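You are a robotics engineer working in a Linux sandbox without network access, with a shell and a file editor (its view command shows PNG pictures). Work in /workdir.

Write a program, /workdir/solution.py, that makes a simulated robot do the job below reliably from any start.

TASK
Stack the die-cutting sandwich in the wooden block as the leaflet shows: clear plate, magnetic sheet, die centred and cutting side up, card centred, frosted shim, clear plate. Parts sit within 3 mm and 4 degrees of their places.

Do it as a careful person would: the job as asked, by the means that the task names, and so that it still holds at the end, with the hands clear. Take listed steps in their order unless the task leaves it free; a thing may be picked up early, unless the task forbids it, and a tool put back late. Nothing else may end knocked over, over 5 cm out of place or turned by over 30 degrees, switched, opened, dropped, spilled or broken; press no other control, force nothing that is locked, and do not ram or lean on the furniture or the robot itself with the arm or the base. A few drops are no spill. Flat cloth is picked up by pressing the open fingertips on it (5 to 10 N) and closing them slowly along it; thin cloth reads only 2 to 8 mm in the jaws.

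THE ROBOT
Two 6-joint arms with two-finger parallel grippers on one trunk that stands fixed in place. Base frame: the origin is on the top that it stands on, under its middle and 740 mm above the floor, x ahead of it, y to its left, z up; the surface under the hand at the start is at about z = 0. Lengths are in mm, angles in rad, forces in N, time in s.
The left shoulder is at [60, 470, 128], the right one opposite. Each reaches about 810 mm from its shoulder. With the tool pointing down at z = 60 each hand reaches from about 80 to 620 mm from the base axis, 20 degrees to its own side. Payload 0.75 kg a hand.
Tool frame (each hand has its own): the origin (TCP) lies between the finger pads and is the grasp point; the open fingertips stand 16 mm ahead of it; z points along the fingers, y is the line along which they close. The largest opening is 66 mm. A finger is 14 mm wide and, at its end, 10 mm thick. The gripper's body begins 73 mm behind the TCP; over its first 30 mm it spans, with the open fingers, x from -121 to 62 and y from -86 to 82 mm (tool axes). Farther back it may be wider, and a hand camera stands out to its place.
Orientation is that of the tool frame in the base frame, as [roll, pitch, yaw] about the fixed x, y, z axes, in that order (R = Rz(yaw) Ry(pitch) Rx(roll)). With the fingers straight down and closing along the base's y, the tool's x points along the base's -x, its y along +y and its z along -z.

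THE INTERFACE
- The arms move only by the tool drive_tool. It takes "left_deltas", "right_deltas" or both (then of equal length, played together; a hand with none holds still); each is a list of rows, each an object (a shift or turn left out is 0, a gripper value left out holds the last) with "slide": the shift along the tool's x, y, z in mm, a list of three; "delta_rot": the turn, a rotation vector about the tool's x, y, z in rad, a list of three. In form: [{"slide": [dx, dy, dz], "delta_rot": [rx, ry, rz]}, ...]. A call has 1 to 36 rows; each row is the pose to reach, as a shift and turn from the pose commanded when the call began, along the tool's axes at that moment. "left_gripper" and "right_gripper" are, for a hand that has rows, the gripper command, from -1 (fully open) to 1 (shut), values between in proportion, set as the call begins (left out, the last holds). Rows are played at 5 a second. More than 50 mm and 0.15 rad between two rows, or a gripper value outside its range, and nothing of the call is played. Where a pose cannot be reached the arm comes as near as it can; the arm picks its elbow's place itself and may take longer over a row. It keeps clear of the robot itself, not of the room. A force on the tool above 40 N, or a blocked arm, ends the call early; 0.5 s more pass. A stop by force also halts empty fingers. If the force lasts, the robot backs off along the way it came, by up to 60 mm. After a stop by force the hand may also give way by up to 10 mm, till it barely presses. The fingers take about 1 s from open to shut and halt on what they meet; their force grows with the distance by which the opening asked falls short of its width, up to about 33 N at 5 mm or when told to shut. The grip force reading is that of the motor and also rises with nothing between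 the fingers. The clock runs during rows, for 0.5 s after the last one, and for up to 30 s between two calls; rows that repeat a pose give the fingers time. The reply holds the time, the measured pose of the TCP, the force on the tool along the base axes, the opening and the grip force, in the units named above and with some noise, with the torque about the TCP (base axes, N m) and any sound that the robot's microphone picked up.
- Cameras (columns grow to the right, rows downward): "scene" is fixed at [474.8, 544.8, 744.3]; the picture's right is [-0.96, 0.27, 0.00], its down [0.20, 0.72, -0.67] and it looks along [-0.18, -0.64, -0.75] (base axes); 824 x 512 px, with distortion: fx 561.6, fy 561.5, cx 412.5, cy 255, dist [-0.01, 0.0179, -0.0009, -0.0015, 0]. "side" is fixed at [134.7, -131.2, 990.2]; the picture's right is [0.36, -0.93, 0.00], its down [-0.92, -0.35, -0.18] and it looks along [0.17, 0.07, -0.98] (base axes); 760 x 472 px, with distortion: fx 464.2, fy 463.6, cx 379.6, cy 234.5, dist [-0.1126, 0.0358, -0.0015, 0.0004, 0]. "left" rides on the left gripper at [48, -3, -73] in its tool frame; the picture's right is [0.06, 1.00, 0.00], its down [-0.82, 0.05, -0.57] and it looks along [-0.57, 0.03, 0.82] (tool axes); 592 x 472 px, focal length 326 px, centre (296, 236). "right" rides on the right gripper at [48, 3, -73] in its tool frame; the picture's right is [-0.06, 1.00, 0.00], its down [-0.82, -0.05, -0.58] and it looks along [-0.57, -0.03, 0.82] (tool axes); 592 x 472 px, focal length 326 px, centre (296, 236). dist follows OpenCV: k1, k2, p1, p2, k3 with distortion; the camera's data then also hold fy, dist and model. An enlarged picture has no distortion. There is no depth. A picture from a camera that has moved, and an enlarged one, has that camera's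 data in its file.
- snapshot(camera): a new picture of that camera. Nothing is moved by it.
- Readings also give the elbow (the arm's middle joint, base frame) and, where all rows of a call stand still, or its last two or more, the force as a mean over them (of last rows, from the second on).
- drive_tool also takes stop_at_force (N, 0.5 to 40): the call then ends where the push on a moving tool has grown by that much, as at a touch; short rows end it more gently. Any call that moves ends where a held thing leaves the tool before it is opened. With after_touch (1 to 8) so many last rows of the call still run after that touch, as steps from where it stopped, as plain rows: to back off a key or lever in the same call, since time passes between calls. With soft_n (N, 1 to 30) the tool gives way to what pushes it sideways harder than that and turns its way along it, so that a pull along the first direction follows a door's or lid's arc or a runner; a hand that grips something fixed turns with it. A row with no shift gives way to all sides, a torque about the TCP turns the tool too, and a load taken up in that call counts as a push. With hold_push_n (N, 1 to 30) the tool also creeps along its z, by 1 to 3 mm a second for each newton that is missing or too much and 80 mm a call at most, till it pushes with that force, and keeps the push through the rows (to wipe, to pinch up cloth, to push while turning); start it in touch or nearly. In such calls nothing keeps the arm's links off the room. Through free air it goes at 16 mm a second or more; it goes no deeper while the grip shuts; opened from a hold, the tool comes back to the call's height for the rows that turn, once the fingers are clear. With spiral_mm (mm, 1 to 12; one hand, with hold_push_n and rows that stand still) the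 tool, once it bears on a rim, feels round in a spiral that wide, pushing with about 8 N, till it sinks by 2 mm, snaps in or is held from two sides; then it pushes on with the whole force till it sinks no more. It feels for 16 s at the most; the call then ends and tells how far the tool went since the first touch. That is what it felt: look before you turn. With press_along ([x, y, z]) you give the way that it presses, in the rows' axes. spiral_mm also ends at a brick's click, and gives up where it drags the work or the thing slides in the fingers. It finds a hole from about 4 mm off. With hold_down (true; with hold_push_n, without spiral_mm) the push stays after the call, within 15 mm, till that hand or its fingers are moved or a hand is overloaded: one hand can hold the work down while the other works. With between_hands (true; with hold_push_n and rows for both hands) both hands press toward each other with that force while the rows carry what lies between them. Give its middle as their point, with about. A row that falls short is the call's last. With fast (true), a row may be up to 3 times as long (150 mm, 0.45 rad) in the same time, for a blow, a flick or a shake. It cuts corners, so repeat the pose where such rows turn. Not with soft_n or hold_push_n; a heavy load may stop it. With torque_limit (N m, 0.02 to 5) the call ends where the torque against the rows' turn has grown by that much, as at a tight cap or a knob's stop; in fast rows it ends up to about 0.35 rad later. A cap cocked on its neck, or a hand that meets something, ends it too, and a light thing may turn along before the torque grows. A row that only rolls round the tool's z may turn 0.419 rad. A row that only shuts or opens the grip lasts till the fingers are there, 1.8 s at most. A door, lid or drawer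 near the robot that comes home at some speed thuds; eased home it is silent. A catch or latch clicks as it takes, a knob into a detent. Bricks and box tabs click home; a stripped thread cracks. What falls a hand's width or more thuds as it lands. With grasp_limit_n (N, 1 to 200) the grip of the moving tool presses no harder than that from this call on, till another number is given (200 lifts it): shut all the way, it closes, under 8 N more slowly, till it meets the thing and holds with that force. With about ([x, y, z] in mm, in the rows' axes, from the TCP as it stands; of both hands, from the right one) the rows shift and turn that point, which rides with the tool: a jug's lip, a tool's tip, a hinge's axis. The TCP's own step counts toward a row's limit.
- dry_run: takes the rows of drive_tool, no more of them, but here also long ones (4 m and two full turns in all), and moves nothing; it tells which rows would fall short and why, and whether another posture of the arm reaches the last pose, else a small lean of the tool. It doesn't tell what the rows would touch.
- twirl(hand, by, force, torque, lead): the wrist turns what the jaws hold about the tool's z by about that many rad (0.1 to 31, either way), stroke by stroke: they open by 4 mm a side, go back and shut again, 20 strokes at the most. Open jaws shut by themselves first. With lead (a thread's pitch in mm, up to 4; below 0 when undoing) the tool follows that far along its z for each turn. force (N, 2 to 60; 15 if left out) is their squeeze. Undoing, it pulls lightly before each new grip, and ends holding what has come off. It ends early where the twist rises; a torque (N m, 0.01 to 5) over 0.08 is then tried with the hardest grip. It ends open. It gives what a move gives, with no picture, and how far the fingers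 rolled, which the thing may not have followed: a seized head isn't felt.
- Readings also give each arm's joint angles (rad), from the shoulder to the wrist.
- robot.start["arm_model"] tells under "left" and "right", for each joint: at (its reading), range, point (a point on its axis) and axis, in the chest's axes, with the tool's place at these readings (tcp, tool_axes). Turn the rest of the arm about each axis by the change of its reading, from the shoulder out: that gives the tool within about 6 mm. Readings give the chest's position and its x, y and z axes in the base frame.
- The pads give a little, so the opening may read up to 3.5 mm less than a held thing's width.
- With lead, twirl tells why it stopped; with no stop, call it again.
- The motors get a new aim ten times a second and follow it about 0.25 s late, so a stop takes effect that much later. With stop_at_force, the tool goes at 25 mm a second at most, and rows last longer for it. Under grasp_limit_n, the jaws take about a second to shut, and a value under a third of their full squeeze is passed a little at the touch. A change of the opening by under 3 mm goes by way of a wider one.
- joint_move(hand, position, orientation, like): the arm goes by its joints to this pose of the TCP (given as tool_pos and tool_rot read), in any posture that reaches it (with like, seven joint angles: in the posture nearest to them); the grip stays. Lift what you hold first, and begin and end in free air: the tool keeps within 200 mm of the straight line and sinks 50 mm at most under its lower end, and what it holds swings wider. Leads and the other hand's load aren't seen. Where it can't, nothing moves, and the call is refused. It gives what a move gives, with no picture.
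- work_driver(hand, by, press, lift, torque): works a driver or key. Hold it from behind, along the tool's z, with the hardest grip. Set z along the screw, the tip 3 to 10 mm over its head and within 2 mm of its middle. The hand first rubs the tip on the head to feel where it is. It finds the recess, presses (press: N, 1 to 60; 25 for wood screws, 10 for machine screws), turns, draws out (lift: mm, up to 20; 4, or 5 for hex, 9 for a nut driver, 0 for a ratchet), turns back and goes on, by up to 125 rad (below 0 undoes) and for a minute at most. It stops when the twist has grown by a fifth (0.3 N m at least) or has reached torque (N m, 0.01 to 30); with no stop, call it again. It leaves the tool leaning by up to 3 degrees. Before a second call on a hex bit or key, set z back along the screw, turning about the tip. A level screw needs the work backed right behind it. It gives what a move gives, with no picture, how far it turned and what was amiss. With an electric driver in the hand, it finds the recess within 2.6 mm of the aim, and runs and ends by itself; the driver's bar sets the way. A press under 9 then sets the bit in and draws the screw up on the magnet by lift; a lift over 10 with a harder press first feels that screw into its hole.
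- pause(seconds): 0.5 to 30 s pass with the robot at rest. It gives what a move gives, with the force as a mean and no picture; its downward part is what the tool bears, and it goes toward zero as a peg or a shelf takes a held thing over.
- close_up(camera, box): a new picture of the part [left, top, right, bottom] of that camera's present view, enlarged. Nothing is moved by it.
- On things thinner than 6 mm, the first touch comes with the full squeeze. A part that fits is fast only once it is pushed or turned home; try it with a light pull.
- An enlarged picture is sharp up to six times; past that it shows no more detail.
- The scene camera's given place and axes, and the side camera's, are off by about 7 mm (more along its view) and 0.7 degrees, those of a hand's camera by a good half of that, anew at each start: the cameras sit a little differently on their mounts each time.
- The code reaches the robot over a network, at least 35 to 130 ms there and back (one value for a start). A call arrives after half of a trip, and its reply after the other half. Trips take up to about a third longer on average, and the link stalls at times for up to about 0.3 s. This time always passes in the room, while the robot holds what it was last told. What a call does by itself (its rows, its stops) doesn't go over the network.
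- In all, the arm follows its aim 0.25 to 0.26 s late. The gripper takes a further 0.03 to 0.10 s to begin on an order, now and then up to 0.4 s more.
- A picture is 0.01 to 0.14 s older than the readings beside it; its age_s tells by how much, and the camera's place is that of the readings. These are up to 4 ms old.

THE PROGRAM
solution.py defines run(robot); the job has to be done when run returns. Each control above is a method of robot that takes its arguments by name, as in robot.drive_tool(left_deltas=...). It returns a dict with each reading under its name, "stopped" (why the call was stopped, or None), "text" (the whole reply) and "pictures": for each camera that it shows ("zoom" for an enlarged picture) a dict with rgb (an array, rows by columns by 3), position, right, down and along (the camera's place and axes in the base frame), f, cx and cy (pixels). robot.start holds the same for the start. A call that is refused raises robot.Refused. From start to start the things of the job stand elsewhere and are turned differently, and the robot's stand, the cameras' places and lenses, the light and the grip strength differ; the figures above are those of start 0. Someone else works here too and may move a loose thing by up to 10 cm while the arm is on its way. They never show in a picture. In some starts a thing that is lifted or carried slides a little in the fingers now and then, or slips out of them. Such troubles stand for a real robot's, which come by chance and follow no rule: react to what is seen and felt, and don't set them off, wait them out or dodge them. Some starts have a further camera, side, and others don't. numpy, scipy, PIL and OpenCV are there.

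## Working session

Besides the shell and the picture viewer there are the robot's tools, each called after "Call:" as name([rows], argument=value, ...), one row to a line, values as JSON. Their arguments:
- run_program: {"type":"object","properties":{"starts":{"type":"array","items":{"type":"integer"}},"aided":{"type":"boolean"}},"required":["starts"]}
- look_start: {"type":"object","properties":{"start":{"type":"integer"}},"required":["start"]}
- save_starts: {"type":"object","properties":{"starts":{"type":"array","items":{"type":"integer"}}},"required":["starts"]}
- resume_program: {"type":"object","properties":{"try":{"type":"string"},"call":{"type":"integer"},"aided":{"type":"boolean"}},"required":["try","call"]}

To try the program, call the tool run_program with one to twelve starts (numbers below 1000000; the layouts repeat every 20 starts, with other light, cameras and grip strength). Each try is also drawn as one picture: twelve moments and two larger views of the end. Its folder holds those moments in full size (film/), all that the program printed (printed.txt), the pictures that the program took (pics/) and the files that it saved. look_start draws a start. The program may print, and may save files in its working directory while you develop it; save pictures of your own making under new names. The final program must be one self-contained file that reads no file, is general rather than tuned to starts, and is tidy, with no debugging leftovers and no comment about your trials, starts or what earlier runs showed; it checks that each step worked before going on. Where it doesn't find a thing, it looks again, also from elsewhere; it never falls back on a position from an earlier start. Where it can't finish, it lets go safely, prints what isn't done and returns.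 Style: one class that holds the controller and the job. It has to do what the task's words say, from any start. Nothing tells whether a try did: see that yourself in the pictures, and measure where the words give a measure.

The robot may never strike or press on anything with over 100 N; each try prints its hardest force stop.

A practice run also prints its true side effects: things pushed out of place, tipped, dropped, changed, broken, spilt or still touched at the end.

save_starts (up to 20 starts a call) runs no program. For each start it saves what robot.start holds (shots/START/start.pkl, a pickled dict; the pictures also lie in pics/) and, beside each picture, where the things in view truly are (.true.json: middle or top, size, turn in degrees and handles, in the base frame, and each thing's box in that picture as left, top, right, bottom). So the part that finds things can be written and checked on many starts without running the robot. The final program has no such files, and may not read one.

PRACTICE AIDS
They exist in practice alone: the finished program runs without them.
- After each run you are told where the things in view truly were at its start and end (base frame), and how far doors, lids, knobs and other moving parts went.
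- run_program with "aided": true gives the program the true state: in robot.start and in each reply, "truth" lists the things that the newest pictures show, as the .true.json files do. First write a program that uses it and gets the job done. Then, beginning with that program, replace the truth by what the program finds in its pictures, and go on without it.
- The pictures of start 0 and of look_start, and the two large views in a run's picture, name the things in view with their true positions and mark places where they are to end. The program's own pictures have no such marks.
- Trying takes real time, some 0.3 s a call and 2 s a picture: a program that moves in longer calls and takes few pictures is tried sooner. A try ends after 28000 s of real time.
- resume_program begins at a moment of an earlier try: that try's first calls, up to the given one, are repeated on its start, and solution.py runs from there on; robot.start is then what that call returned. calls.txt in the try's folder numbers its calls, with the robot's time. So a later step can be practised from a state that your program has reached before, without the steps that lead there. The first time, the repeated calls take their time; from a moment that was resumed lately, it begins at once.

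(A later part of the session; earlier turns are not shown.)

```bash
cd /workdir && cat head.py arms.py
```

```text
STACK = ("lower plate", "magnet", "die", "card", "shim", "upper plate")
SEAT = dict(zip(STACK, (26, 29, 30, 32, 33, 34)))
GRIP_DEPTH = dict(zip(STACK, (3.0, 2.0, 0.0, 1.8, 2.0, 0.5)))
DROP = dict(zip(STACK, (2.0, 2.0, 0.3, 2.0, 2.5, 2.5)))
SQUEEZE = dict(zip(STACK, (25, 25, 15, 10, 20, 25)))
CARRY_HEIGHT = 64.0
WRIST_TO_TIP = 216.0
HALF_TURN = level(0, 0, 0, np.pi)


def kind_of(name):
    return name.split()[-1]


def offset(pose, place):
    """Shift and turn, along a place's own axes, from it to the pose of a symmetric thing."""
    pose = inverse(place) @ pose
    return twist(np.eye(4), pose if pose[0, 0] > 0 else pose @ HALF_TURN)


def grip_on(along, lean, spin, depth):
    """The tip frame in a part's frame, with the fingertips' lowest corners so deep under it."""
    return frame(turn([0, 0, spin]) @ turn([0, -lean, 0]) @ DOWN, (along, 0, 4.9 * abs(np.sin(lean)) - depth))


def hand_points(width, opening):
    """Points on the underside of the hand (tip frame), with the jaws anywhere from this width to so much wider."""
    fingers = [(x, side * (width / 2 + y), -up) for up in (0, 4, 9, 16, 26, 40) for side in (-1, 1)
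               for x in np.linspace(-4.9 - 0.364 * up, 4.9 + 0.2 * up, 3) for y in np.linspace(0, opening / 2 + 1.9 + 0.437 * up, 4)]
    return np.vstack([fingers, np.mgrid[-121:62:5j, -86:86:5j, -79:-78].reshape(3, -1).T])


class Sandwich:
    def __init__(self, robot):
        self.robot = robot
        self.state = robot.start
        self.first = robot.start["pictures"]
        self.model = robot.start["arm_model"]
        self.chest = np.array(robot.start["chest position"], float)
        self.base = shift(z=-2 * MAT_HALF[2])
        self.bias = {h: np.zeros(6) for h in HANDS}
        self.aim = {h: self.rest_aim(h) for h in HANDS}
        self.error = {h: np.zeros(6) for h in HANDS}
        self.nominal = {h: inverse(self.read(h)) @ camera_frame(self.first[h]) for h in HANDS}
        self.mount, self.swing_middle, self.parked = {}, {}, set()
        self.scene, self.anchored = None, False
        self.poses, self.homes, self.taken_from = {}, {}, {}
        self.placings = dict.fromkeys(STACK, 0)
        self.hand = self.held = self.hold = self.unsure = self.just_seen = None

    def note(self, *words):
        pass

    # The arms

    def read(self, hand):
        R = Rotation.from_euler("xyz", self.state[hand + "_tool_rot"]).as_matrix()
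        return frame(R, self.state[hand + "_tool_pos"]) @ shift(*TIP_IN_TOOL)

    def tip(self, hand):
        return nudged(self.base @ self.read(hand), self.error[hand])

    def to_base(self, hand, goal):
        return inverse(self.base) @ nudged(goal, -self.error[hand])

    def gap(self, hand):
        return self.state[hand + "_finger_gap"]

    def shoulder(self, hand):
        return self.chest + self.model[hand]["point"][1]

    def stretch(self, hand, goal):
        """Distance from the shoulder to the wrist with the tip at the goal."""
        return np.linalg.norm(carry(inverse(self.base) @ goal, (0, 0, -WRIST_TO_TIP)) - self.shoulder(hand))

    def outward(self, hand, pose):
        return unit((pose[:3, 3] - carry(self.base, self.shoulder(hand))) * (1, 1, 0))

    def facing(self, hand, pose, grip=frame(DOWN)):
        """The same pose of a symmetric thing, so turned that a hand with this grip on it faces away from the shoulder."""
        return pose if self.outward(hand, pose) @ (pose @ grip)[:3, 0] < 0 else pose @ HALF_TURN

    def jacobian(self, hand):
        model, angles = self.model[hand], self.state[hand + "_joint angles"]
        T, tip, columns = frame(p=self.chest), self.read(hand)[:3, 3], []
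        for i in JOINTS:
            axis, point = unit(np.array(model["axis"][i])), np.array(model["point"][i])
            now = T[:3, :3] @ axis
            columns.append(np.r_[np.cross(now, tip - carry(T, point)), now])
            R = turn(axis * (angles[i] - model["at"][i]))
            T = T @ frame(R, point - R @ point)
        return np.array(columns).T

    def lag(self, hand):
        """How far each joint's command is ahead of the joint."""
        return np.linalg.solve(self.jacobian(hand), twist(self.read(hand), self.aim[hand]))

    def friction(self, hand):
        """The middle and half width of the band of lags in which each joint sticks."""
        out = np.linalg.norm((self.read(hand)[:3, 3] - self.shoulder(hand))[:2])
        middle, band = np.array([(0, -0.048 * out, -5, 0, -3, 0), (5.5, 4 + 0.024 * out, 9.5, 4, 3, 5.5)]) / 1000
        return middle + self.bias[hand], band

    def rest_aim(self, hand):
        """The command under which the arm would rest where it is."""
        return nudged(self.read(hand), self.jacobian(hand) @ self.friction(hand)[0])

    def drive(self, hand, aims, **options):
        """Play poses of the tip frame (base frame) as rows."""
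        way = twist(self.aim[hand], aims[0])
        count = int(max(np.linalg.norm(way[:3]) / 25, np.linalg.norm(way[3:]) / 0.1)) + 1
        aims = [nudged(self.aim[hand], way * k / count) for k in range(1, count)] + aims
        tool = shift(*TIP_IN_TOOL)
        steps = [tool @ inverse(self.aim[hand]) @ aim @ inverse(tool) for aim in aims]
        rows = [{"slide": T[:3, 3].tolist(), "delta_rot": Rotation.from_matrix(T[:3, :3]).as_rotvec().tolist()} for T in steps]
        self.state = self.robot.drive_tool(**{hand + "_deltas": rows}, **options)
        self.aim[hand] = aims[-1]
        self.parked.discard(hand)
        if self.state["stopped"]:
            self.aim[hand] = self.read(hand)
            self.bias[hand] -= self.friction(hand)[0]  # a stopped arm is held where it is, sag included
            raise RuntimeError(f"the {hand} arm was stopped: {self.state['stopped']}")

    def travel(self, hand, goal, stride=40.0, **options):
        """Go straight to the goal through free air, to within about a centimetre."""
        start, goal = self.aim[hand], self.to_base(hand, goal)
        bearings = [np.arctan2(*(T[:3, 3] - self.shoulder(hand))[1::-1]) for T in (start, goal)]
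        wrists = [wrap(yaw_of(T) - np.pi - bearing) for T, bearing in zip((start, goal), bearings)]
        swing = wrap(bearings[1] - bearings[0]) + wrists[1] - wrists[0]
        out = np.linalg.norm((goal[:3, 3] - self.shoulder(hand))[:2])
        sag = out * (5e-5 * out - self.bias[hand][1])
        way = twist(start, frame(turn([0, 0, -swing]) @ goal[:3, :3], goal[:3, 3] + (0, 0, sag)))
        count = int(min(35, 2 + 1.5 * max(np.linalg.norm(way[:3]) / stride, (abs(swing) + np.linalg.norm(way[3:])) / 0.14)))
        eased = [t * t * (3 - 2 * t) for t in np.arange(1, count + 1) / count]
        self.drive(hand, [nudged(nudged(start, way * t), np.r_[0, 0, 0, 0, 0, swing * t]) for t in eased], **options)

    def align(self, hand, goal, within=1.0, tries=6):
        """Settle over a place with every joint's friction taken up the way that a descent from there will move it."""
        J, (middle, band) = self.jacobian(hand), self.friction(hand)
        sense = np.sign(np.linalg.solve(J, np.r_[0, 0, -1, 0, 0, 0] + 2e-5 * J @ (1, 0, 0, 1, 0, 1)))
        sense[:3] = 1
        lag = middle + sense * band
        for k in range(tries):
            J = self.jacobian(hand)
            aim = nudged(self.to_base(hand, goal), J @ lag)
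            self.drive(hand, [nudged(aim, -J @ (sense * band * back)) for back in (2.8, 2.8, 2.8, 1.4, 0.7, 0.3, 0, 0)])
            off = twist(self.tip(hand), goal)
            if off[2] < -22:
                raise RuntimeError(f"something is in the {hand} hand's way")
            lag = lag + (0.7 if k else 1.0) * np.linalg.solve(J, off)
            self.note("align", k, off[:3], np.degrees(off[3:]), self.lag(hand) * 1000)
            if np.max(np.abs(off) / (1.2, 1.2, 3, 0.007, 0.007, 0.005)) < within * (1 + 0.15 * k):
                break
        self.bias[hand] += 0.5 * np.clip(lag - middle - sense * band, -0.01, 0.01)
        self.swing_middle[hand] = self.lag(hand)[0] - band[0]

    def glide(self, hand, goal, stop=0.0):
        """Descend toward the goal in steps that turn no loaded joint back, till it is stop below or the hand is held up."""
        owed, stuck = 0.0, 0
        for _ in range(24):
            J, here, band = self.jacobian(hand), self.read(hand)[:3, 3], self.friction(hand)[1]
            off = self.to_base(hand, goal)[:3, 3] - here
            left = -off[2] - stop
            self.note("glide", off, np.degrees(twist(self.tip(hand), goal)[3:]), self.lag(hand) * 1000)
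            if left < 0.4:
                return
            drop = min(left, np.clip(0.5 * left, 1.3, 5.0))
            out, arm = unit((here - self.shoulder(hand)) * (1, 1, 0)), np.linalg.norm(J[:3, 0])
            sinking, reaching = (np.linalg.solve(J, np.r_[way, 0, 0, 0]) for way in ((0, 0, -drop), out))
            least = max(-0.8 * sinking[1] / reaching[1], -0.08 * sinking[2] / reaching[2], 0) if reaching[1] < 0 \
                else max(0.8 * sinking[1] / reaching[1], 0.05 * drop)
            radial = np.clip(0.7 * off @ out, -least, -0.8 * sinking[2] / reaching[2])
            swing = off @ J[:3, 0] / arm ** 2
            lead = np.sign(swing) * band[0] * (0.8 + 0.15 * stuck) + 0.7 * swing if abs(swing * arm) > 0.35 else 0.0
            step = np.r_[(0, 0, -drop) + radial * out, 0, 0, 0] + J[:, 0] * (self.swing_middle[hand] + lead - self.lag(hand)[0])
            self.drive(hand, [nudged(self.aim[hand], step * t) for t in (0.5, 1)])
            went = self.read(hand)[:3, 3] - here
            stuck = min(stuck + 1, 4) if lead and abs(went @ J[:3, 0]) < 0.15 * arm else 0
            owed = max(0.0, owed + drop + went[2])
            if owed > (4.5 if left < 2 else 9):
                return

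    def settle(self, hand):
        """End a descent by easing the shoulder, which would otherwise creep on."""
        self.drive(hand, [nudged(self.aim[hand], -0.5 * self.jacobian(hand)[:, 1] * self.friction(hand)[1][1])])
        self.note("settle", self.tip(hand)[:3, 3])

    def rise(self, hand, height, **options):
        """Go straight up after a descent, with the joints' friction turned round first."""
        J, (_, band) = self.jacobian(hand), self.friction(hand)
        lifting = np.linalg.solve(J, np.r_[0, 0, 1, 0, 0, 0])
        slack = J @ (band * (0, -1.2, -1.1, 0, 1.3 * np.sign(lifting[4]), 0))
        here = self.tip(hand)
        way = twist(self.read(hand), self.to_base(hand, self.in_reach(hand, shift(z=height) @ here)))
        count = int(5 + height / 12)
        shares = np.arange(-1 if options else 1, count + 1).clip(0) / count
        self.drive(hand, [nudged(self.aim[hand], slack * min(1, count * t / 2) + way * t * t) for t in shares], **options)
        self.note("rise", self.tip(hand)[:3, 3], self.gap(hand))

    def jaws(self, hand, gap, **options):
        return {hand + "_gripper": float(np.clip(1 - 2 * gap / FULL_GAP, -1, 1)), **options}

    def set_jaws(self, hand, gap, rows=5, **options):
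        self.drive(hand, [self.aim[hand]] * rows, **self.jaws(hand, gap, **options))
        self.note("jaws", self.tip(hand)[:3, 3])

    def park(self, hand):
        if hand not in self.parked:
            goal = self.base @ frame(DOWN, self.shoulder(hand) * (1, 1.04, 0) + (150, 0, 250))
            here = self.tip(hand)
            if here[2, 3] < 110:
                self.travel(hand, self.in_reach(hand, shift(z=120 - here[2, 3]) @ here))
            self.travel(hand, goal)
            self.parked.add(hand)

    def in_reach(self, hand, goal):
        return shift(*self.outward(hand, goal) * 1.1 * min(0.0, 580 - self.stretch(hand, goal))) @ goal

    def use(self, hand):
        for other in set(HANDS) - {hand}:
            self.park(other)
        self.hand = hand

    # The cameras

    def look(self, hand, detail=None):
        """A picture by the hand's camera, and an enlarged one round a point. The mat's grid tells where the hand truly is."""
        pic = self.robot.snapshot(camera=hand)["pictures"][hand]
        pics = [pic]
        guess = self.tip(hand) @ self.mount[hand]
        if detail is not None:
            size = np.array(pic["rgb"].shape[1::-1])
            corner = np.clip(pixels(pic, carry(inverse(guess), detail)) - size / 6, 0, size * 2 / 3)
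            pics.append(self.robot.close_up(camera=hand, box=np.r_[corner, corner + size / 3].astype(int).tolist())["pictures"]["zoom"])
        camera = camera_on_grid(pic, guess)
        if camera is not None:
            self.error[hand] = twist(self.base @ self.read(hand), camera @ inverse(self.mount[hand]))
            if not self.anchored:
                step = grid_repeat({**pic, "pose": camera, "gap": self.gap(hand), "mount": self.mount[hand]}, self.scene)
                self.note("anchor", self.error[hand][:2], step)
                self.base = shift(*self.error[hand][:2] + step[:2]) @ self.base
                self.error[hand][:2], self.anchored = 0, True
        for each in pics:
            each.update(pose=self.tip(hand) @ self.mount[hand] @ inverse(camera_frame(pic)) @ camera_frame(each), whole=pic["rgb"],
                        sure=camera is not None, gap=self.gap(hand), mount=self.mount[hand])
        return pics

    def calibrate(self, hand):
        """Find how the camera sits on the hand from where it sees the fingers."""
        pic = self.first[hand]
        for gap in (56, 46, FULL_GAP, None):
            self.mount[hand] = camera_on_hand(pic, self.nominal[hand], self.gap(hand))
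            if self.mount[hand] is not None:
                return
            if gap is None:
                raise RuntimeError(f"the {hand} camera doesn't show the fingers clearly")
            self.set_jaws(hand, gap)
            pic = self.robot.snapshot(camera=hand)["pictures"][hand]

    def overview(self):
        """The scene camera's picture with both arms out of the way."""
        for hand in HANDS:
            self.park(hand)
        height, width = self.first["scene"]["rgb"].shape[:2]
        pic = self.robot.close_up(camera="scene", box=[0, 0, width, height])["pictures"]["zoom"]
        pic["pose"] = self.base @ camera_frame(pic)
        mat = mat_pose(pic, carry(self.base, (300, 0, 0)))
        if mat is None:
            raise RuntimeError("the mat isn't in sight")
        if not self.anchored:
            self.base = inverse(mat) @ self.base
        pic["pose"] = inverse(mat) @ pic["pose"]
        return pic
```

```bash
cd /workdir && cat tail.py
```

```text
    def survey(self):
        """Find everything roughly in the scene camera's picture."""
        self.scene = self.overview()
        for kind in SIZE:
            found = [pose for _, pose in search(self.scene, kind, np.zeros(2), 330, 0 if kind == "block" else RISER)]
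            if kind == "plate":
                self.poses["lower plate"], self.poses["upper plate"] = sorted(found[:2], key=lambda pose: pose[1, 3])
            else:
                self.poses[kind] = found[0] @ level(0, 0, 0, np.pi / 2 * (kind == "die"))
        self.homes = {name: self.poses[name] for name in STACK}

    # Where things are

    def solids(self, but, opaque=False):
        """What things can lie on and the hand can meet, or what hides things."""
        solids = [box for name, pose in self.poses.items() if name not in (but, self.held) and not (opaque and "plate" in name)
                  for box in boxes(kind_of(name), pose, -0.3 * opaque)]
        if opaque:
            return solids + self.load(self.tip(self.hand)) * (but != self.held)
        return solids + [(shift(z=-MAT_HALF[2]), MAT_HALF)] + [box for name, home in self.homes.items() for box in risers(name, home)]

    def load(self, tip):
        return boxes(self.held, tip @ self.hold, 1.0) if self.held in SIZE else []

    def seat(self, name):
        return self.poses["block"] @ shift(z=SEAT[name])

    def on_block(self, pose):
        return (np.abs(offset(pose, self.poses["block"])[:2]) < (70, 35)).all() and pose[2, 3] > 20

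    def seated(self, name):
        """Whether the part lies in its place. One that has been set right before is judged more mildly."""
        off = offset(self.poses[name], self.seat(name))
        limit = min(1.4 + 0.4 * self.placings[name], 2.7) if name == "die" else 2.7
        return np.hypot(*off[:2]) < limit and abs(off[2]) < 2.5 and np.hypot(*off[3:5]) < 0.05 and abs(off[5]) < 0.058

    def block_is_at(self, pose):
        """Note the block's pose; what lies on it goes along."""
        old = self.poses["block"]
        pose = pose if pose[:3, 0] @ old[:3, 0] > 0 else pose @ HALF_TURN
        for name in [name for name in STACK if self.on_block(self.poses[name])] + ["block"]:
            self.poses[name] = pose @ inverse(old) @ self.poses[name]

    def viewpoint(self, name, pose, rank=0):
        """A place for the hand from which its camera has as much as possible of a thing in sight, past what the hand holds."""
        hand, kind = self.hand, kind_of(name)
        points = carry(pose, outline(kind, (0, 0, 1000))[0])
        if self.on_block(pose):
            pose, kind = self.poses["block"], "block"
        radial, lengthwise = np.arctan2(*self.outward(hand, pose)[1::-1]), yaw_of(self.facing(hand, pose))
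        height = 100 if kind == "block" else 75 + max(pose[2, 3] - RISER, 0)
        options = []
        for yaw, aside in itertools.product((lengthwise, radial), (0, -45, 45, -85, 85)):
            tip = self.in_reach(hand, level(*pose[:2, 3], 0, yaw) @ frame(DOWN, (35 - SIZE[kind][0] / 2, aside, height)))
            view = {**self.first[hand], "pose": tip @ self.mount[hand], "mount": self.mount[hand],
                    "gap": self.gap(hand) if self.held else FULL_GAP}
            seen = in_sight(view, points, self.load(tip)).mean()
            options.append((abs(aside) / 600 + 0.1 * abs(wrap(yaw - lengthwise)) * (kind != "die") - seen, tip))
        return sorted(options, key=lambda option: option[0])[rank][1]

    def fitted(self, pics, name, guess, reach):
        """A fit that doesn't take another part's edges for those of a clear plate."""
        pose, share = fit(pics[:1], kind_of(name), guess, reach, self.solids(name, opaque=True))
        if "plate" in name:
            twins = [other for other in STACK if other != name and SIZE[kind_of(other)][0] > 100
                     and (np.abs(offset(pose, self.poses[other])) < (9, 4, 12, 0.2, 0.1, 0.05)).all()]
            if twins:
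                on_shim = name == STACK[-1] and "shim" in twins and rim_shows(pics[-1], self.seat(name))
                return self.seat(name), share * on_shim
        return pose, share

    def lying_near(self, pics, name, guess):
        """The pose of a thing that lies near the guess, on what is under it there, and how well its edges are met."""
        kind, solids = kind_of(name), self.solids(name)
        pose, share = self.fitted(pics, name, resting(kind, guess, solids), (12, 12, 0, 0, 0, 0.12))
        rest = resting(kind, pose, solids)
        if np.abs(offset(rest, pose) / (1, 1, 1, 0.02, 0.02, 1))[2:5].max() > 0.5:
            pose, share = self.fitted(pics, name, rest, (8, 8, 0, 0, 0, 0.05))
        if share < 0.8 and kind != "die":
            loose = (3, 3, 3, 0.03, 0.03, 0.02) if kind == "block" else (10, 10, 14, 0.3, 0.15, 0.1)
            free, met = self.fitted(pics, name, pose, loose)
            if met > share + 0.15 and free[2, 3] > resting(kind, free, solids)[2, 3] - 4:
                return free, met - 0.1
        return pose, share

    def recognise(self, pics, name, place):
        """The thing's pose in these pictures, at this place or round about, or None."""
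        kind = kind_of(name)
        pose, share = self.lying_near(pics, name, place)
        self.note("recognise", name, pose[:3, 3], np.degrees(offset(pose, level(0, 0, 0, 0))[3:]), share)
        if share < 0.7:
            found = [option for z in ((0,) if kind == "block" else (0, RISER, 22, 40))
                     for option in search(pics[0], kind, place[:3, 3], 150, z, self.load(self.tip(self.hand)))[:3]]
            guesses = [guess for _, guess in sorted(found, key=lambda option: -option[0])[:6]]
            pose, share = max([(pose, share)] + [self.lying_near(pics, name, guess) for guess in guesses], key=lambda option: option[1])
            self.note("searched", name, pose[:3, 3], np.degrees(offset(pose, level(0, 0, 0, 0))[3:]), share)
        if share < 0.55:
            return None
        if kind == "die":
            turned = yaw_of(pose) - yaw_of(self.poses[name])
            return pose @ level(0, 0, 0, wrap(turned, np.pi / 3) - turned)
        return pose

    def places(self, name):
        """Where to look for a thing, the likeliest place first."""
        last = self.poses[name]
        origin = self.taken_from.get(name, last)
        yield last
        yield nudged(last, np.r_[twist(last, origin)[:2] / 2, 0, 0, 0, 0])
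        yield origin
        for _, pose in search(self.overview(), kind_of(name), np.zeros(2), 360, 0)[:3]:
            yield pose

    def view(self, name, place, rank):
        """Look at a place from close by, and note the thing's pose if it shows."""
        hand = self.hand
        if name != "block" and self.on_block(place) and np.hypot(*offset(place, self.seat(name))[:2]) < 15:
            place = self.seat(name)
        self.travel(hand, self.viewpoint(name, place, rank), **({} if self.held else self.jaws(hand, FULL_GAP)))
        pics = self.look(hand, carry(self.facing(hand, place), (75, 0, 2)) if name == STACK[-1] and self.on_block(place) else None)
        if name != "block" and self.on_block(place):
            pose, share = fit(pics[:1], "block", self.poses["block"], (4, 4, 0, 0, 0, 0.03), self.solids("block", opaque=True))
            if share > 0.55:
                self.block_is_at(pose)
            elif (pose := self.recognise(pics, "block", self.poses["block"])) is not None:
                self.block_is_at(pose)
                place = self.poses[name]
        pose = self.recognise(pics, name, place)
        if pose is None:
            return False
        if name == "block":
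            self.block_is_at(pose)
            return True
        self.poses[name] = pose
        if name not in self.taken_from and np.abs(offset(pose, self.homes[name])[:3] / (15, 15, 1)).max() < 1:
            self.homes[name] = pose
        if name in STACK[-2:] and self.seated(name):
            pose, share = fit(pics[:1], "card", self.poses["card"], (12, 6, 0, 0, 0, 0.12), veiled=True)
            self.note("veiled card", offset(pose, self.seat("card"))[[0, 1, 5]] * (1, 1, 57.3), share)
            if share > 0.6:
                self.poses["card"] = pose
        if self.on_block(self.poses[name]):
            self.note("OFFSET", name, offset(self.poses[name], self.seat(name)) * (1, 1, 1, 57.3, 57.3, 57.3), self.seated(name))
        return True

    def locate(self, name):
        """Find a thing with the hand's camera. What shows at the picture's side is looked at again from over it."""
        for rank, place in enumerate(self.places(name)):
            if self.view(name, place, rank % 3):
                if np.hypot(*offset(self.poses[name], place)[:2]) < 25 or self.view(name, self.poses[name], 0):
                    return
        raise RuntimeError(f"the {name} isn't to be found")

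    # Taking and setting down

    def clearance(self, name, tip, opening, margin=4.0):
        """How far the hand could sink from this pose, keeping a margin to what stands higher than the fingertips."""
        points, solids = carry(tip, hand_points(SIZE[kind_of(name)][1], opening)), self.solids(name)
        under, beside = heights(solids, points, 1.5), heights(solids, points, margin)
        return (points[:, 2] - np.where(beside > tip[2, 3] + 5, beside, under)).min()

    def hover(self, name, tip, gap):
        """Come to rest over a pose of the tip, higher than whatever stands near it."""
        hand, height = self.hand, max(14, 7 - self.clearance(name, tip, 12, margin=14))
        self.travel(hand, self.in_reach(hand, shift(z=max(height + 14, 58 - tip[2, 3])) @ tip), **self.jaws(hand, gap))
        self.look(hand)
        self.align(hand, shift(z=height) @ tip, within=1.5)

    def plan(self, name, target):
        """The cost, hand and grip with which the part is best taken where it lies and set down at the target."""
        kind, options = kind_of(name), []
        spins = np.radians((-105, -75, 75, 105) if kind == "die" else (0,))
        alongs = np.arange(-0.8, 0.81, 0.1) * SIZE[kind][0] / 2 if kind != "die" else (0,)
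        for hand, along, lean, spin in itertools.product(HANDS, alongs, np.radians(np.arange(-20, 41, 5)), spins):
            grip = grip_on(along, lean, spin, GRIP_DEPTH[name])
            tips = [self.facing(hand, pose, grip) @ grip for pose in (self.poses[name], target)]
            stretches = np.array([self.stretch(hand, shift(z=20) @ tip) for tip in tips])
            cost = (np.maximum(stretches - (545, 520), 0) ** 2).sum() / 400 + 3 * np.maximum(stretches - 585, 0).sum()
            cost += sum(np.arccos(min(1, -tip[2, 2])) ** 2 + 0.5 * (1 + self.outward(hand, tip) @ tip[:3, 0]) ** 2 * 0.03 for tip in tips) / 0.058
            options.append((cost + (along / 15) ** 2 + 0.7 * (hand != self.hand), hand, grip, tips))
        best = (np.inf, None, None)
        for cost, hand, grip, (taking, setting) in sorted(options, key=lambda option: option[0]):
            if cost >= best[0]:
                break
            room = self.clearance(name, taking, 12) + GRIP_DEPTH[name]
            if room > -0.6 and self.clearance(name, shift(z=GRIP_DEPTH[name] + 1) @ setting, 7) > 0:
                askew = (grip[0, 3] / 10) ** 2 + (np.hypot(*grip[:2, 2]) / 0.04) ** 2
                best = min(best, (cost + min(askew, 20) * (room < 1.5), hand, grip), key=lambda option: option[0])
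        if best[1]:
            self.note("plan", name, best[0], best[1], best[2][:3, 3], np.degrees(np.arcsin(best[2][0, 2])), np.degrees(yaw_of(best[2])))
        return best

    def pick(self, name, grip):
        """Take the part by its long edges and note its pose in the tip frame."""
        hand, kind = self.hand, kind_of(name)
        width = SIZE[kind][1]
        pose = self.facing(hand, self.poses[name], grip)
        self.hover(name, pose @ grip, width + 12)
        pose, share = fit(self.look(hand), kind, pose, (4, 4, 0, 0, 0, 0.02), self.solids(name, opaque=True))
        self.note("hover", name, pose[:3, 3], share)
        if share < 0.25:
            raise RuntimeError(f"the {name} is no longer where it was")
        room = self.clearance(name, pose @ grip, 12)
        lies_flat = room + GRIP_DEPTH[name] < 0.8
        self.unsure, self.taken_from[name] = name, pose
        self.glide(hand, shift(z=-room - 1 if lies_flat else max(0.6, 1.0 - room)) @ pose @ grip)
        self.settle(hand)
        self.set_jaws(hand, 0, rows=8, grasp_limit_n=SQUEEZE[name])
        self.held, self.hold = name, inverse(self.tip(hand)) @ pose
        self.hold[1, 3] = 0
        self.note("shut", name, self.gap(hand), twist(grip, inverse(self.hold)), lies_flat, room)
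        if not self.holding():
            raise RuntimeError(f"the fingers missed the {name}")

    def way_out(self, name):
        """The shortest slide over the mat that leaves the part lying flat with room for the fingers, or else the longest."""
        kind, pose, solids = kind_of(name), self.poses[name], self.solids(name)
        beside = np.mgrid[-20:21:5, -1:1:21j, 0:1].reshape(3, -1).T * (1, SIZE[kind][1] / 2 + 24, 1)
        options = []
        for angle in yaw_of(self.poses["block"]) + np.radians(np.arange(0, 360, 15)):
            step, last = np.array([np.cos(angle), np.sin(angle), 0]), resting(kind, pose, solids)[2, 3]
            for length in range(6, 150, 6):
                there = resting(kind, shift(*step * length) @ pose, solids)
                if there[2, 3] > last + 0.5 or (np.abs(there[:2, 3]) > MAT_HALF[:2] - 30).any():
                    break
                last = there[2, 3]
                free = last < 0.1 and not heights(solids, carry(there, beside)).any()
                far = min(self.stretch(hand, there @ frame(DOWN)) for hand in HANDS)
                options.append(((length if free else 600 - length) + 3 * max(0, far - 530), step * length))
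        if not options:
            raise RuntimeError(f"the {name} is caught where it lies")
        return min(options, key=lambda option: option[0])[1]

    def drag(self, name):
        """Slide a part that can't be gripped into the open, with the shut fingertips pressed on its middle."""
        way = self.way_out(name)
        start = carry(self.poses[name], (0, 0, SIZE[kind_of(name)][2]))
        options = []
        for hand, lean in itertools.product(HANDS, np.radians(np.arange(0, 31, 5))):
            tip = level(*start, np.arctan2(*self.outward(hand, self.poses[name])[1::-1])) @ grip_on(0, lean, 0, 0)
            far = max(self.stretch(hand, shift(*part * way) @ tip) for part in (0, 1))
            options.append((max(0, far - 550) + 30 * lean + 3 * (hand != self.hand), hand, tip))
        _, hand, tip = min(options, key=lambda option: option[0])
        self.note("DRAG", name, hand, way)
        self.use(hand)
        self.hover(name, tip, 0)
        self.unsure = name
        self.glide(hand, tip)
        self.drive(hand, [self.aim[hand]] * 5, hold_push_n=4)
        step = self.base[:3, :3].T @ (1.15 * way + 7 * unit(way))
        shares = np.linspace(0, 1, min(int(np.linalg.norm(step) / 2.5), 35) + 1)
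        self.drive(hand, [shift(*step * share) @ self.aim[hand] for share in shares], hold_push_n=4)
        self.poses[name] = resting(kind_of(name), shift(*way) @ self.poses[name], self.solids(name))
        self.drive(hand, [shift(z=up) @ self.aim[hand] for up in (10, 20, 35, 50, 60)])
        J, (middle, band) = self.jacobian(hand), self.friction(hand)
        risen = nudged(self.read(hand), J @ (middle + band * np.sign(np.linalg.solve(J, np.r_[0, 0, 1, 0, 0, 0]))))
        self.note("crept", (inverse(self.aim[hand]) @ risen)[:3, 3])
        self.aim[hand] = self.aim[hand] @ shift(z=(inverse(self.aim[hand]) @ risen)[2, 3])  # pushing has moved the command

    def holding(self):
        return abs(self.gap(self.hand) + 0.8 - SIZE[kind_of(self.held)][1]) < 2.5 and self.state[self.hand + "_gripper_force"] > 1.5

    def see_held(self, pics):
        """Find how the part sits in the fingers now."""
        kind, tip = kind_of(self.held), self.tip(self.hand)
        if not self.holding():
            raise RuntimeError(f"the {self.held} slipped out")
        believed = tip @ self.hold
        if kind == "die":
            pose, share = fit(pics[:1], kind, believed, (3, 1, 0, 0, 0, 0.03))
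        else:
            pose, share = fit(pics, kind, believed, (2, 0.5, 0.7, 0, 0.02, 0.01))
        if share < 0.7 and kind != "die":
            slid = fit(pics[:1], kind, believed, (10, 1, 3, 0.05, 0.15, 0.03))[0]
            slid, met = fit(pics, kind, slid, (1.5, 0.5, 0.7, 0, 0.02, 0.01))
            self.note("slid?", twist(np.eye(4), inverse(believed) @ slid) * (1, 1, 1, 57.3, 57.3, 57.3), met, share)
            if met > share + 0.1:
                pose, share = slid, met
        self.note("held", twist(np.eye(4), inverse(believed) @ pose) * (1, 1, 1, 57.3, 57.3, 57.3), share, self.gap(self.hand))
        if share > 0.45:
            self.hold = inverse(tip) @ pose

    def over(self, target, height=None):
        """The pose of the tip that holds its part over the target: at the given height, or else where it is let go."""
        tip = target @ inverse(self.hold)
        if height is not None:
            return shift(z=height - target[2, 3]) @ tip
        return shift(z=max(DROP[self.held], min(DROP[self.held], 1.0) - self.clearance(self.held, tip, 7))) @ tip

    def carry_over(self, target):
        """Lift the part over the block's height and take it to above the target."""
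        hand = self.hand
        points = carry(self.tip(hand) @ self.hold, outline(kind_of(self.held), (0, 0, -1000))[0])
        if points[:, 2].min() < CARRY_HEIGHT - 6:
            self.rise(hand, CARRY_HEIGHT - points[:, 2].min())
        self.travel(hand, self.in_reach(hand, self.over(target, CARRY_HEIGHT)), stride=25)
        self.see_held(self.look(hand))

    def sight_in(self, reach):
        """See where the block is and how the part sits in the fingers. False if the block isn't where it was."""
        block = self.poses["block"]
        pics = self.look(self.hand, carry(block, (75, 0, 40)) if SIZE[kind_of(self.held)][0] > 100 else None)
        self.see_held(pics)
        pose, share = fit(pics, "block", block, (reach, reach, 0, 0, 0, reach / 150), self.solids("block", opaque=True))
        self.note("block", twist(block, pose), share)
        if share > 0.55:
            self.block_is_at(pose)
        return share > 0.45

    def let_go(self, pose):
        self.rise(self.hand, 20, **self.jaws(self.hand, SIZE[kind_of(self.held)][1] + 7))
        self.poses[self.held], self.held = pose, None

    def lay_aside(self):
        """Put the held part back on its risers."""
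        hand, name = self.hand, self.held
        target = self.facing(hand, resting(kind_of(name), self.homes[name], self.solids(name)), inverse(self.hold))
        self.carry_over(target)
        self.align(hand, shift(z=14) @ self.over(target), within=2)
        self.glide(hand, self.over(target))
        self.settle(hand)
        self.let_go(target)

    def place(self):
        """Lower the held part into its seat, and go round again where it doesn't arrive there well."""
        hand, name, located = self.hand, self.held, False
        for attempt in range(5):
            self.poses["block"] = self.facing(hand, self.poses["block"], inverse(self.hold))
            if self.stretch(hand, self.over(self.seat(name), 53)) > 592:
                return self.lay_aside()
            self.carry_over(self.seat(name))
            self.align(hand, self.over(self.seat(name), 53))
            if not self.sight_in(3) and not located:
                self.rise(hand, 20)
                self.locate("block")
                located = True
                continue
            self.glide(hand, self.over(self.seat(name)), stop=5.0)
            self.sight_in(1.5)
            self.glide(hand, self.over(self.seat(name)))
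            self.settle(hand)
            off = twist(self.tip(hand), self.over(self.seat(name)))
            self.note("gate", name, off[:3], np.degrees(off[3:]))
            if np.hypot(*off[:2]) < 1.3 + 0.3 * attempt and off[2] > -2 - 0.5 * attempt:
                self.placings[name] += 1
                return self.let_go(self.seat(name))
        self.lay_aside()

    def recover(self):
        """Get the hand clear after a step has failed, and note what it may have lost."""
        hand, jaws = self.hand, {}
        if self.held and not self.holding():
            self.poses[self.held] = resting(kind_of(self.held), self.tip(hand) @ self.hold, self.solids(self.held))
            if self.gap(hand) > 5 and self.state[hand + "_gripper_force"] > 1.5:
                jaws = self.jaws(hand, self.gap(hand) + 7)
                self.set_jaws(hand, self.gap(hand) + 7, rows=2)
            self.held = None
        self.just_seen = None
        if self.tip(hand)[2, 3] < 80:
            self.drive(hand, [shift(z=up) @ self.rest_aim(hand) for up in (8, 20, 35, 45)])

    # The job

    def next_part(self):
        """The part to be moved next and whether it goes to its seat, or is in the way there. None when all is done."""
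        for i, name in enumerate(STACK):
            if not self.seated(name):
                in_the_way = [later for later in STACK[i + 1:] if self.on_block(self.poses[later])]
                return (in_the_way[-1], False) if in_the_way else (name, True)
        return None, False

    def step(self):
        """Do the next thing that is needed. False when nothing is."""
        name, to_seat = self.next_part()
        if self.held:
            self.place() if to_seat and name == self.held else self.lay_aside()
        elif self.unsure:
            self.locate(self.unsure)
            self.just_seen, self.unsure = self.unsure, None
        elif name is None:
            return False
        else:
            cost, hand, grip = self.plan(name, self.seat(name) if to_seat else self.homes[name])
            if cost > 30 and np.hypot(*offset(self.poses[name], self.homes[name])[:2]) > 20:
                (cost, hand, grip), to_seat = self.plan(name, self.homes[name]), False
            self.use(hand or self.hand)
            seen, self.just_seen = self.just_seen, None
            if name != seen:
                self.unsure = name
            elif hand is None:
                self.drag(name)
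            else:
                self.pick(name, grip)
                self.place() if to_seat else self.lay_aside()
        return True

    def run(self):
        for hand in HANDS:
            self.calibrate(hand)
        self.survey()
        self.use(self.plan(STACK[0], self.seat(STACK[0]))[1])
        self.unsure = "block"
        self.finish()

    def finish(self):
        for _ in range(90):
            try:
                if not self.step():
                    break
            except (RuntimeError, self.robot.Refused) as trouble:
                print("TROUBLE", trouble)
                self.troubles = getattr(self, "troubles", 0) + 1
                if self.troubles > 12:
                    break
                self.recover()
        self.park(self.hand)
        print("not done:", [name for name in STACK if not self.seated(name)])


def run(robot):
    Sandwich(robot).run()
```

```bash
cd /workdir && cat harness.py; cat build.sh resume.sh sm.sh tr.sh t8.py dev.py e5.py; diff harness.py h2.py
```

```text
import pickle, traceback
np.set_printoptions(precision=2, suppress=True, linewidth=220)
LOG, STATES, TRUTH, RESUME, DROPS = [], {}, [], None, {}


class Spy:
    def __init__(self, robot):
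        self.robot, self.start, self.Refused, self.seen, self.n = robot, robot.start, robot.Refused, {}, 0

    def __getattr__(self, name):
        def call(**k):
            r = getattr(self.robot, name)(**k)
            self.n += 1
            if r.get('stopped') or 'sound' in r['text'].lower() or 'thud' in r['text'].lower():
                print('   !!', self.n, name, r.get('stopped'), [l for l in r['text'].split('\n') if 'sound' in l.lower() or 'thud' in l.lower()])
            things = r.get('truth') or []
            TRUTH.append((self.n, name, r.get('time_s'), things, r.get('left_finger_gap'), r.get('right_finger_gap')))
            blk = [t for t in things if 'block' in t['name']]
            if blk:
                self.block = blk[0]
            if things and hasattr(self, 'block'):
                a = np.radians(self.block['yaw'])
                for t in things:
                    d = np.array(t['centre']) - self.block['centre']
                    u, v = d[0] * np.cos(a) + d[1] * np.sin(a), -d[0] * np.sin(a) + d[1] * np.cos(a)
                    key = t['name'].split()[-1] + ('2' if 'plate' in t['name'] and t['foot_top_z'][0] > 39 else '')
                    now = (*t['centre'], t['yaw'], t['tilt'])
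                    if (key == 'block' or abs(u) < 30 and abs(v) < 30 and t['foot_top_z'][0] < 47) and self.seen.get(key) != now:
                        self.seen[key] = now
                        print('      >>', self.n, name, key, now if key == 'block' else '(%.1f %.1f) z %s yaw %.0f tilt %s' % (u, v, t['foot_top_z'], wrap(t['yaw'] - self.block['yaw'], 180), t['tilt']))
            return r
        return call


class Traced(Sandwich):
    def note(self, *a):
        a = [round(float(x), 2) if isinstance(x, (float, np.floating)) else x for x in a]
        print('%.0f' % self.state['time_s'], *a)

    def keep(self):
        import copy
        STATES[self.robot.n] = copy.deepcopy({k: v for k, v in self.__dict__.items() if k not in ('robot', 'state', 'scene', 'first')})
        STATES[self.robot.n]['state'] = {k: v for k, v in self.state.items() if k not in ('pictures', 'text', 'truth')}

    def drive(self, *a, **k):
        try:
            return super().drive(*a, **k)
        finally:
            self.keep()

    def travel(self, hand, goal, stride=40.0, **k):
        if self.held and stride == 25 and DROPS.get(self.held):
            share = DROPS[self.held].pop(0)
            here = self.tip(hand)
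            super().travel(hand, nudged(here, twist(here, goal) * share), stride)
            self.set_jaws(hand, SIZE[kind_of(self.held)][1] + 8, rows=2)
            print('TROUBLE injected drop', self.held, share)
            raise RuntimeError('dropped')
        return super().travel(hand, goal, stride, **k)

    def look(self, hand, *a, **k):
        pics = super().look(hand, *a, **k)
        LOG.append(dict(pics=[{k: v for k, v in p.items() if k not in ('tones', 'soft')} for p in pics], hand=hand, tip=self.tip(hand), poses=dict(self.poses), base=self.base,
                        who=' '.join(f.name for f in traceback.extract_stack()[-3:-1]), t=self.state['time_s']))
        self.note('look #%d' % (len(LOG) - 1), 'c%d' % self.robot.n, LOG[-1]['who'], pics[0]['sure'], self.error[hand][:3], np.degrees(self.error[hand][3:]), 'tip', self.tip(hand)[:3, 3], 'gap', self.gap(hand))
        return pics


def run(robot):
    import io, sys, contextlib
    out = io.StringIO()
    with contextlib.redirect_stdout(out):
        try:
            if RESUME:
                x = Traced.__new__(Traced); x.__dict__.update(pickle.loads(RESUME)); x.robot = Spy(robot)
                if 'left_tool_pos' in robot.start: x.state = robot.start
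                x.first = {c: robot.snapshot(camera=c)['pictures'][c] for c in ('left', 'right', 'scene')}
                experiment(x)
            else:
                Traced(Spy(robot)).run()
        except Exception:
            traceback.print_exc(file=out)
    open('trace.txt', 'w').write(out.getvalue())
    pickle.dump(LOG, open('log.pkl', 'wb'))
    pickle.dump(STATES, open('states.pkl', 'wb'))
    pickle.dump((robot.start.get('truth'), TRUTH), open('truth.pkl', 'wb'))
    print('\n'.join(l for l in out.getvalue().split('\n') if l and not l[0].isdigit() and '>>' not in l)[-600:])
#!/bin/bash
cd /workdir; cat head.py arms.py tail.py > job.py; cat geo.py vis.py job.py ${1-harness.py} > solution.py; python -c "import ast;ast.parse(open('solution.py').read())"; wc -l solution.py
#!/bin/bash
# usage: resume.sh run call expfile
cd /workdir; cat head.py arms.py tail.py > job.py; cat geo.py vis.py job.py harness.py $3 > solution.py
python - <<P >> solution.py
import pickle
S=pickle.load(open('runs/$1/states.pkl','rb')); print('\nRESUME =',pickle.dumps(S[$2]))
P
#!/bin/bash
# usage: sm.sh run...   short summary
for r in "$@"; do echo "== $r $(tail -1 runs/$r/calls.txt | cut -d' ' -f1-3)"; grep -h "TROUBLE\|OFFSET\|searched\|DRAG\|shut.*True\|not done\|Error\|slid?" runs/$r/trace.txt | sed 's/  */ /g; s/\[ /[/g; s/; the commanded pose is now the measured one//; s/TROUBLE the \(left\|right\) arm was stopped: stopped in row/STOP/' | cut -c1-130; done
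#!/bin/bash
# usage: tr.sh run [from [to]]
cat runs/$1/trace.txt | grep -v "glide\|survey\|^  File\|^    [a-z~^]" | sed 's/ run / /; s/True //; s/  */ /g; s/\[ /[/g; s/; the commanded pose is now the measured one//' | cut -c1-150 | awk -v a=${2-0} -v b=${3-9999} '{ if ($1+0>0) t=$1+0; if (t>=a && t<=b) print }'
from dev import *
L=pickle.load(open(sys.argv[1]+'/log.pkl','rb')); ims=[]
for j in sys.argv[2:]:
    z=j.endswith('z'); j=int(j.rstrip('z')); im=L[j]['pics'][-1 if z else 0]['rgb'][:,:,::-1].copy(); cv2.putText(im,'#%d'%j,(5,20),0,.7,(0,0,255),2); ims.append(im)
mont(ims,'tmp/j1.png',min(len(ims),3 if len(ims)!=4 else 2),None)
import pickle,sys,time
exec(open('/workdir/geo.py').read()+open('/workdir/vis.py').read())
np.set_printoptions(precision=2,suppress=True,linewidth=220)
from mont import mont
def draw(pic,kind,T,solids=(),scale=2,img=None,col=(0,0,255)):
    if img is None: img=cv2.resize(pic['rgb'][:,:,::-1],None,fx=scale,fy=scale,interpolation=cv2.INTER_CUBIC)
    view=inverse(pic['pose'])@T; P,_=outline(kind,inverse(view)[:3,3])
    k=in_sight(pic,carry(T,P),list(solids)+(boxes(kind,T,-0.3) if kind=='block' else []))
    for u,v in pixels(pic,carry(view,P[k])): cv2.circle(img,(int(u*scale*16-8),int(v*scale*16-8)),18,col,-1,cv2.LINE_AA,4)
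    return img
def rel(A,B):
    D=inverse(A)@B; return np.r_[D[:3,3],np.degrees(Rotation.from_matrix(D[:3,:3]).as_rotvec())]


def experiment(x):
    x.bias[x.hand] -= x.friction(x.hand)[0]
    x.finish()
89a90,97
> 
> _plain = run
> def run(robot):
>     import random
>     r = random.Random(int(robot.start['left_tool_pos'][0] * 10))
>     for name in STACK:
>         DROPS[name] = [round(r.uniform(0.25, 0.9), 2)]
>     _plain(robot)
```

View /workdir/start0/pics/000_scene.png

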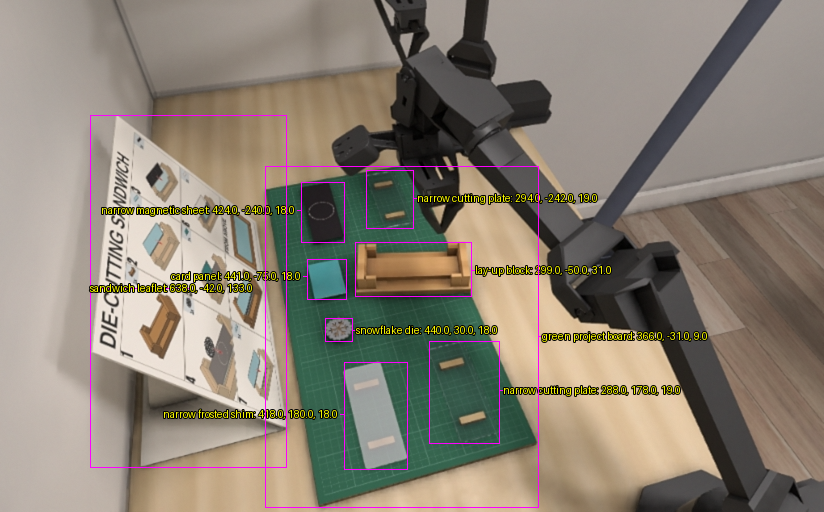

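```bash
cd /workdir && ls runs | tail -30 | tr '\n' ' '; ls runs/027* ; cat mont.py
```

```text
011_start10 012_start10 013_start10 014_start10 015_start10 016_start10 016_start18 016_start6 017_start18 018_start18 019_start18 020_start1 020_start10 020_start7 021_start0 021_start10 021_start13 021_start2 021_start3 021_start7 022_start13 023_start0 023_start13 023_start7 024_start7 025_start7 026_start7 027_start10 027_start2 027_start3 runs/027_start10:
calls.txt
film
film.png
log.pkl
pics
printed.txt
solution.py
states.pkl
trace.txt
truth.pkl

runs/027_start2:
calls.txt
film
film.png
log.pkl
pics
printed.txt
solution.py
states.pkl
trace.txt
truth.pkl

runs/027_start3:
calls.txt
film
film.png
log.pkl
pics
printed.txt
solution.py
states.pkl
trace.txt
truth.pkl
import sys, cv2, numpy as np
def mont(files, out, cols=2, w=None):
    ims=[cv2.imread(f) if isinstance(f,str) else f for f in files]
    if w: ims=[cv2.resize(i,(w,int(i.shape[0]*w/i.shape[1])),interpolation=cv2.INTER_AREA) for i in ims]
    H=max(i.shape[0] for i in ims); W=max(i.shape[1] for i in ims)
    rows=(len(ims)+cols-1)//cols
    M=np.zeros((rows*H,cols*W,3),np.uint8)
    for k,i in enumerate(ims):
        i=i.copy()
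        if isinstance(files[k],str): cv2.putText(i,files[k].split('/')[-1][:-4],(4,14),0,0.5,(0,255,255),1)
        M[k//cols*H:k//cols*H+i.shape[0],k%cols*W:k%cols*W+i.shape[1]]=i
    cv2.imwrite(out,M)
if __name__=='__main__':
    mont(sys.argv[4:],sys.argv[1],int(sys.argv[2]),int(sys.argv[3]) or None)
```

```bash
cd /workdir && cat t22.py; for r in runs/02[0-6]_*; do echo "== $r"; grep -h "shut\|slid?\|TROUBLE\|!!" $r/trace.txt | sed 's/  */ /g; s/\[ /[/g; s/; the commanded pose is now the measured one//' | cut -c1-120 | grep -B1 "slid?\|TROUBLE\|!!" | head -14; done
```

```text
from dev import *
for run in sys.argv[1:]:
    S=pickle.load(open(f'runs/{run}/states.pkl','rb')); ks=sorted(S); _,T=pickle.load(open(f'runs/{run}/truth.pkl','rb')); T={t[0]:t for t in T}
    for i,k in enumerate(ks):
        if S[k]['state']['stopped']:
            h=S[k]['hand']; name=S[k]['held']; key={'magnet':'sheet','card':'panel'}.get(name,name.split()[-1]); print(run,k,name,S[k]['state']['stopped'][:20])
            j0=i
            while S[ks[j0-1]]['held']: j0-=1
            for j in sorted(set(ks[j0-1:j0+1]+ks[max(j0,i-2):i+2])):
                s=S[j]['state']; p=np.array(s[h+'_tool_pos']); th=sorted([t for t in T[j][3] if t['name'].endswith(key)],key=lambda t:np.linalg.norm(t['centre']-p))[:1]
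                tip=(inverse(S[j]['base'])@nudged(S[j]['base']@frame(Rotation.from_euler('xyz',s[h+'_tool_rot']).as_matrix(),p)@shift(3,0,16),S[j]['error'][h]))[:3,3]
                print('   ',j,s['time_s'],tip.round(),s[h+'_finger_gap'],s[h+'_gripper_force'],[(t['centre'],t['tilt']) for t in th])
== runs/020_start1
131 shut die [74.71 60.15 8. ] -89.91 0.68 40.0 [-0.69 0.01 -0.78 0. 0.01 -0.01]
 !! 105 drive_tool stopped in row 6 (left hand): the held thing left the tool []
== runs/020_start10
== runs/020_start7
114 shut magnet [5.57 -209.9 8. ] 89.89 1.0 55.4 [0.24 0.09 0.4 0. -0. 0. ]
 !! 89 drive_tool stopped in row 7 (right hand): the held thing left the tool []
== runs/021_start0
== runs/021_start10
== runs/021_start13
80 shut magnet 55.0 [0.85 -0.03 0.7 0. -0. 0. ]
 !! 59 drive_tool stopped in row 4 (right hand): the held thing left the tool []
104 shut magnet 55.2 [-1.18 -0. -0.44 -0. 0. -0. ]
 !! 79 drive_tool stopped in row 1 (right hand): the held thing left the tool []
125 shut magnet 54.9 [-0.85 0.01 -0.09 0. 0.01 -0. ]
 !! 95 drive_tool stopped in row 6 (right hand): the held thing left the tool []
== runs/021_start2
== runs/021_start3
== runs/021_start7
81 shut magnet 55.0 [-0.53 0. -0.77 0. 0. 0.01]
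 !! 65 drive_tool stopped in row 9 (right hand): the held thing left the tool []
== runs/022_start13
131 shut magnet 54.9 [-0.03 -0.01 0.38 -0. 0. -0. ]
 !! 49 drive_tool stopped in row 1 (right hand): the held thing left the tool []
153 shut magnet 55.3 [0.91 -0.01 0.65 -0.01 -0. 0.01]
 !! 65 drive_tool stopped in row 6 (right hand): the held thing left the tool []
--
224 shut magnet 55.1 [-0.63 0. -0.02 -0. -0. -0. ]
 !! 120 drive_tool stopped in row 10 (right hand): the held thing left the tool []
252 shut magnet 55.4 [-1.27 0. 0.76 0. 0.01 -0. ]
 !! 135 drive_tool stopped in row 6 (right hand): the held thing left the tool []
== runs/023_start0
41 shut lower plate 55.1 [-0.96 0.01 -0.07 0. 0. -0. ] False 5.0
 !! 21 drive_tool stopped in row 14 (right hand): the held thing left the tool []
TROUBLE the right arm was stopped: stopped in row 14 (right hand): the held thing left the tool
66 shut lower plate 54.9 [-0.77 -0.01 0. -0.01 -0. -0.01] False 5.64
72 slid? [1.16 0.16 -0.83 0.82 0.9 -0.98] 0.48 0.26
80 slid? [17.08 0.03 -0.36 -0.72 -0.25 0.2 ] 0.2 0.17
117 shut magnet 54.9 [-0.48 0. -0.5 0. -0. 0.01] False 6.0
125 slid? [0.4 -0.08 -3.74 -0.18 -0.66 0.23] 1.0 0.13
 !! 79 drive_tool stopped in row 7 (right hand): the held thing left the tool []
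TROUBLE the right arm was stopped: stopped in row 7 (right hand): the held thing left the tool
--
201 shut die 39.8 [0.03 -0.09 -1.83 0. -0.01 0.01] False 8.0
216 slid? [0.57 -0.68 -0.81 -1.61 -0.51 -0.01] 0.56 0.63
233 slid? [0.22 -0.32 -0.39 -1.74 -1.65 0. ] 0.47 0.56
== runs/023_start13
102 shut magnet 55.0 [-0.73 0.01 -0.74 0. 0.01 -0. ] False 6.0
116 slid? [0.73 0.8 -3.62 -0.61 3.51 -0.08] 0.59 0.13
 !! 71 drive_tool stopped in row 1 (right hand): the held thing left the tool []
TROUBLE the right arm was stopped: stopped in row 1 (right hand): the held thing left the tool
153 shut die 40.1 [-0.14 0.48 -1.53 -0.01 0.01 0. ] False 8.0
165 slid? [0.24 -0.12 0.74 -0.36 0.82 0. ] 0.63 0.65
171 slid? [0.05 -0.08 0.72 0.29 0.9 0. ] 0.6 0.56
209 shut die 40.0 [-0.24 0.9 0.04 0.01 0. 0. ] True -0.0
215 slid? [0.11 -0.18 0.5 -1.26 1.47 -0. ] 0.61 0.59
223 slid? [0.06 -0.06 0.75 -0.02 0.53 0. ] 0.61 0.6
257 shut die 40.0 [-0.11 0.4 -0.2 0. 0. 0. ] True -0.0
264 slid? [0.17 -0.16 -0.03 -1.07 1.66 -0.01] 0.62 0.61
270 slid? [-0.06 0.09 0.43 -0.02 0.32 0. ] 0.68 0.62
308 shut die 40.0 [-0.41 1.49 -0.39 0.01 -0. 0.01] True 0.0
== runs/023_start7
144 shut die 39.9 [0.25 0.96 -0.24 -0. -0. 0. ] False 8.0
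157 slid? [0.06 0.25 0.36 -0.95 0.91 -0. ] 0.62 0.62
163 slid? [0.24 0.38 1.15 0.77 0.19 -0. ] 0.65 0.63
207 shut card 51.1 [-0.92 -0.01 -0.52 -0. -0. 0. ] False 6.2
 !! 135 drive_tool stopped in row 7 (right hand): the held thing left the tool []
TROUBLE the right arm was stopped: stopped in row 7 (right hand): the held thing left the tool
TROUBLE there is no way to take the card
TROUBLE there is no way to take the card
TROUBLE there is no way to take the card
TROUBLE there is no way to take the card
TROUBLE there is no way to take the card
TROUBLE there is no way to take the card
TROUBLE there is no way to take the card
TROUBLE there is no way to take the card
== runs/024_start7
== runs/025_start7
== runs/026_start7
 !! 20 drive_tool stopped in row 9 (right hand): the force on the tool passed its limit at 41 N (the readings are from a
TROUBLE the right arm was stopped: stopped in row 9 (right hand): the force on the tool passed its limit at 41 N (the re
 !! 27 drive_tool stopped in row 6 (right hand): the force on the tool passed its limit at 42 N (the readings are from a
TROUBLE the right arm was stopped: stopped in row 6 (right hand): the force on the tool passed its limit at 42 N (the re
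289 shut card 51.5 [0.87 -0.08 1.72 0. 0. 0.01] True -1.8
291 slid? [1.04 -0.13 -1.44 -0.16 5.92 0.27] 0.71 0.25
293 slid? [2.3 -0.13 -2.47 -0.27 9.7 -0.78] 1.0 0.0
--
358 shut card 0.0 [-1.3 -0.02 4.22 0. -0.01 0. ] True -1.8
TROUBLE the fingers missed the card
376 shut card 0.1 [-0.58 -0.03 6.38 0. -0. 0. ] True -1.8
TROUBLE the fingers missed the card
```

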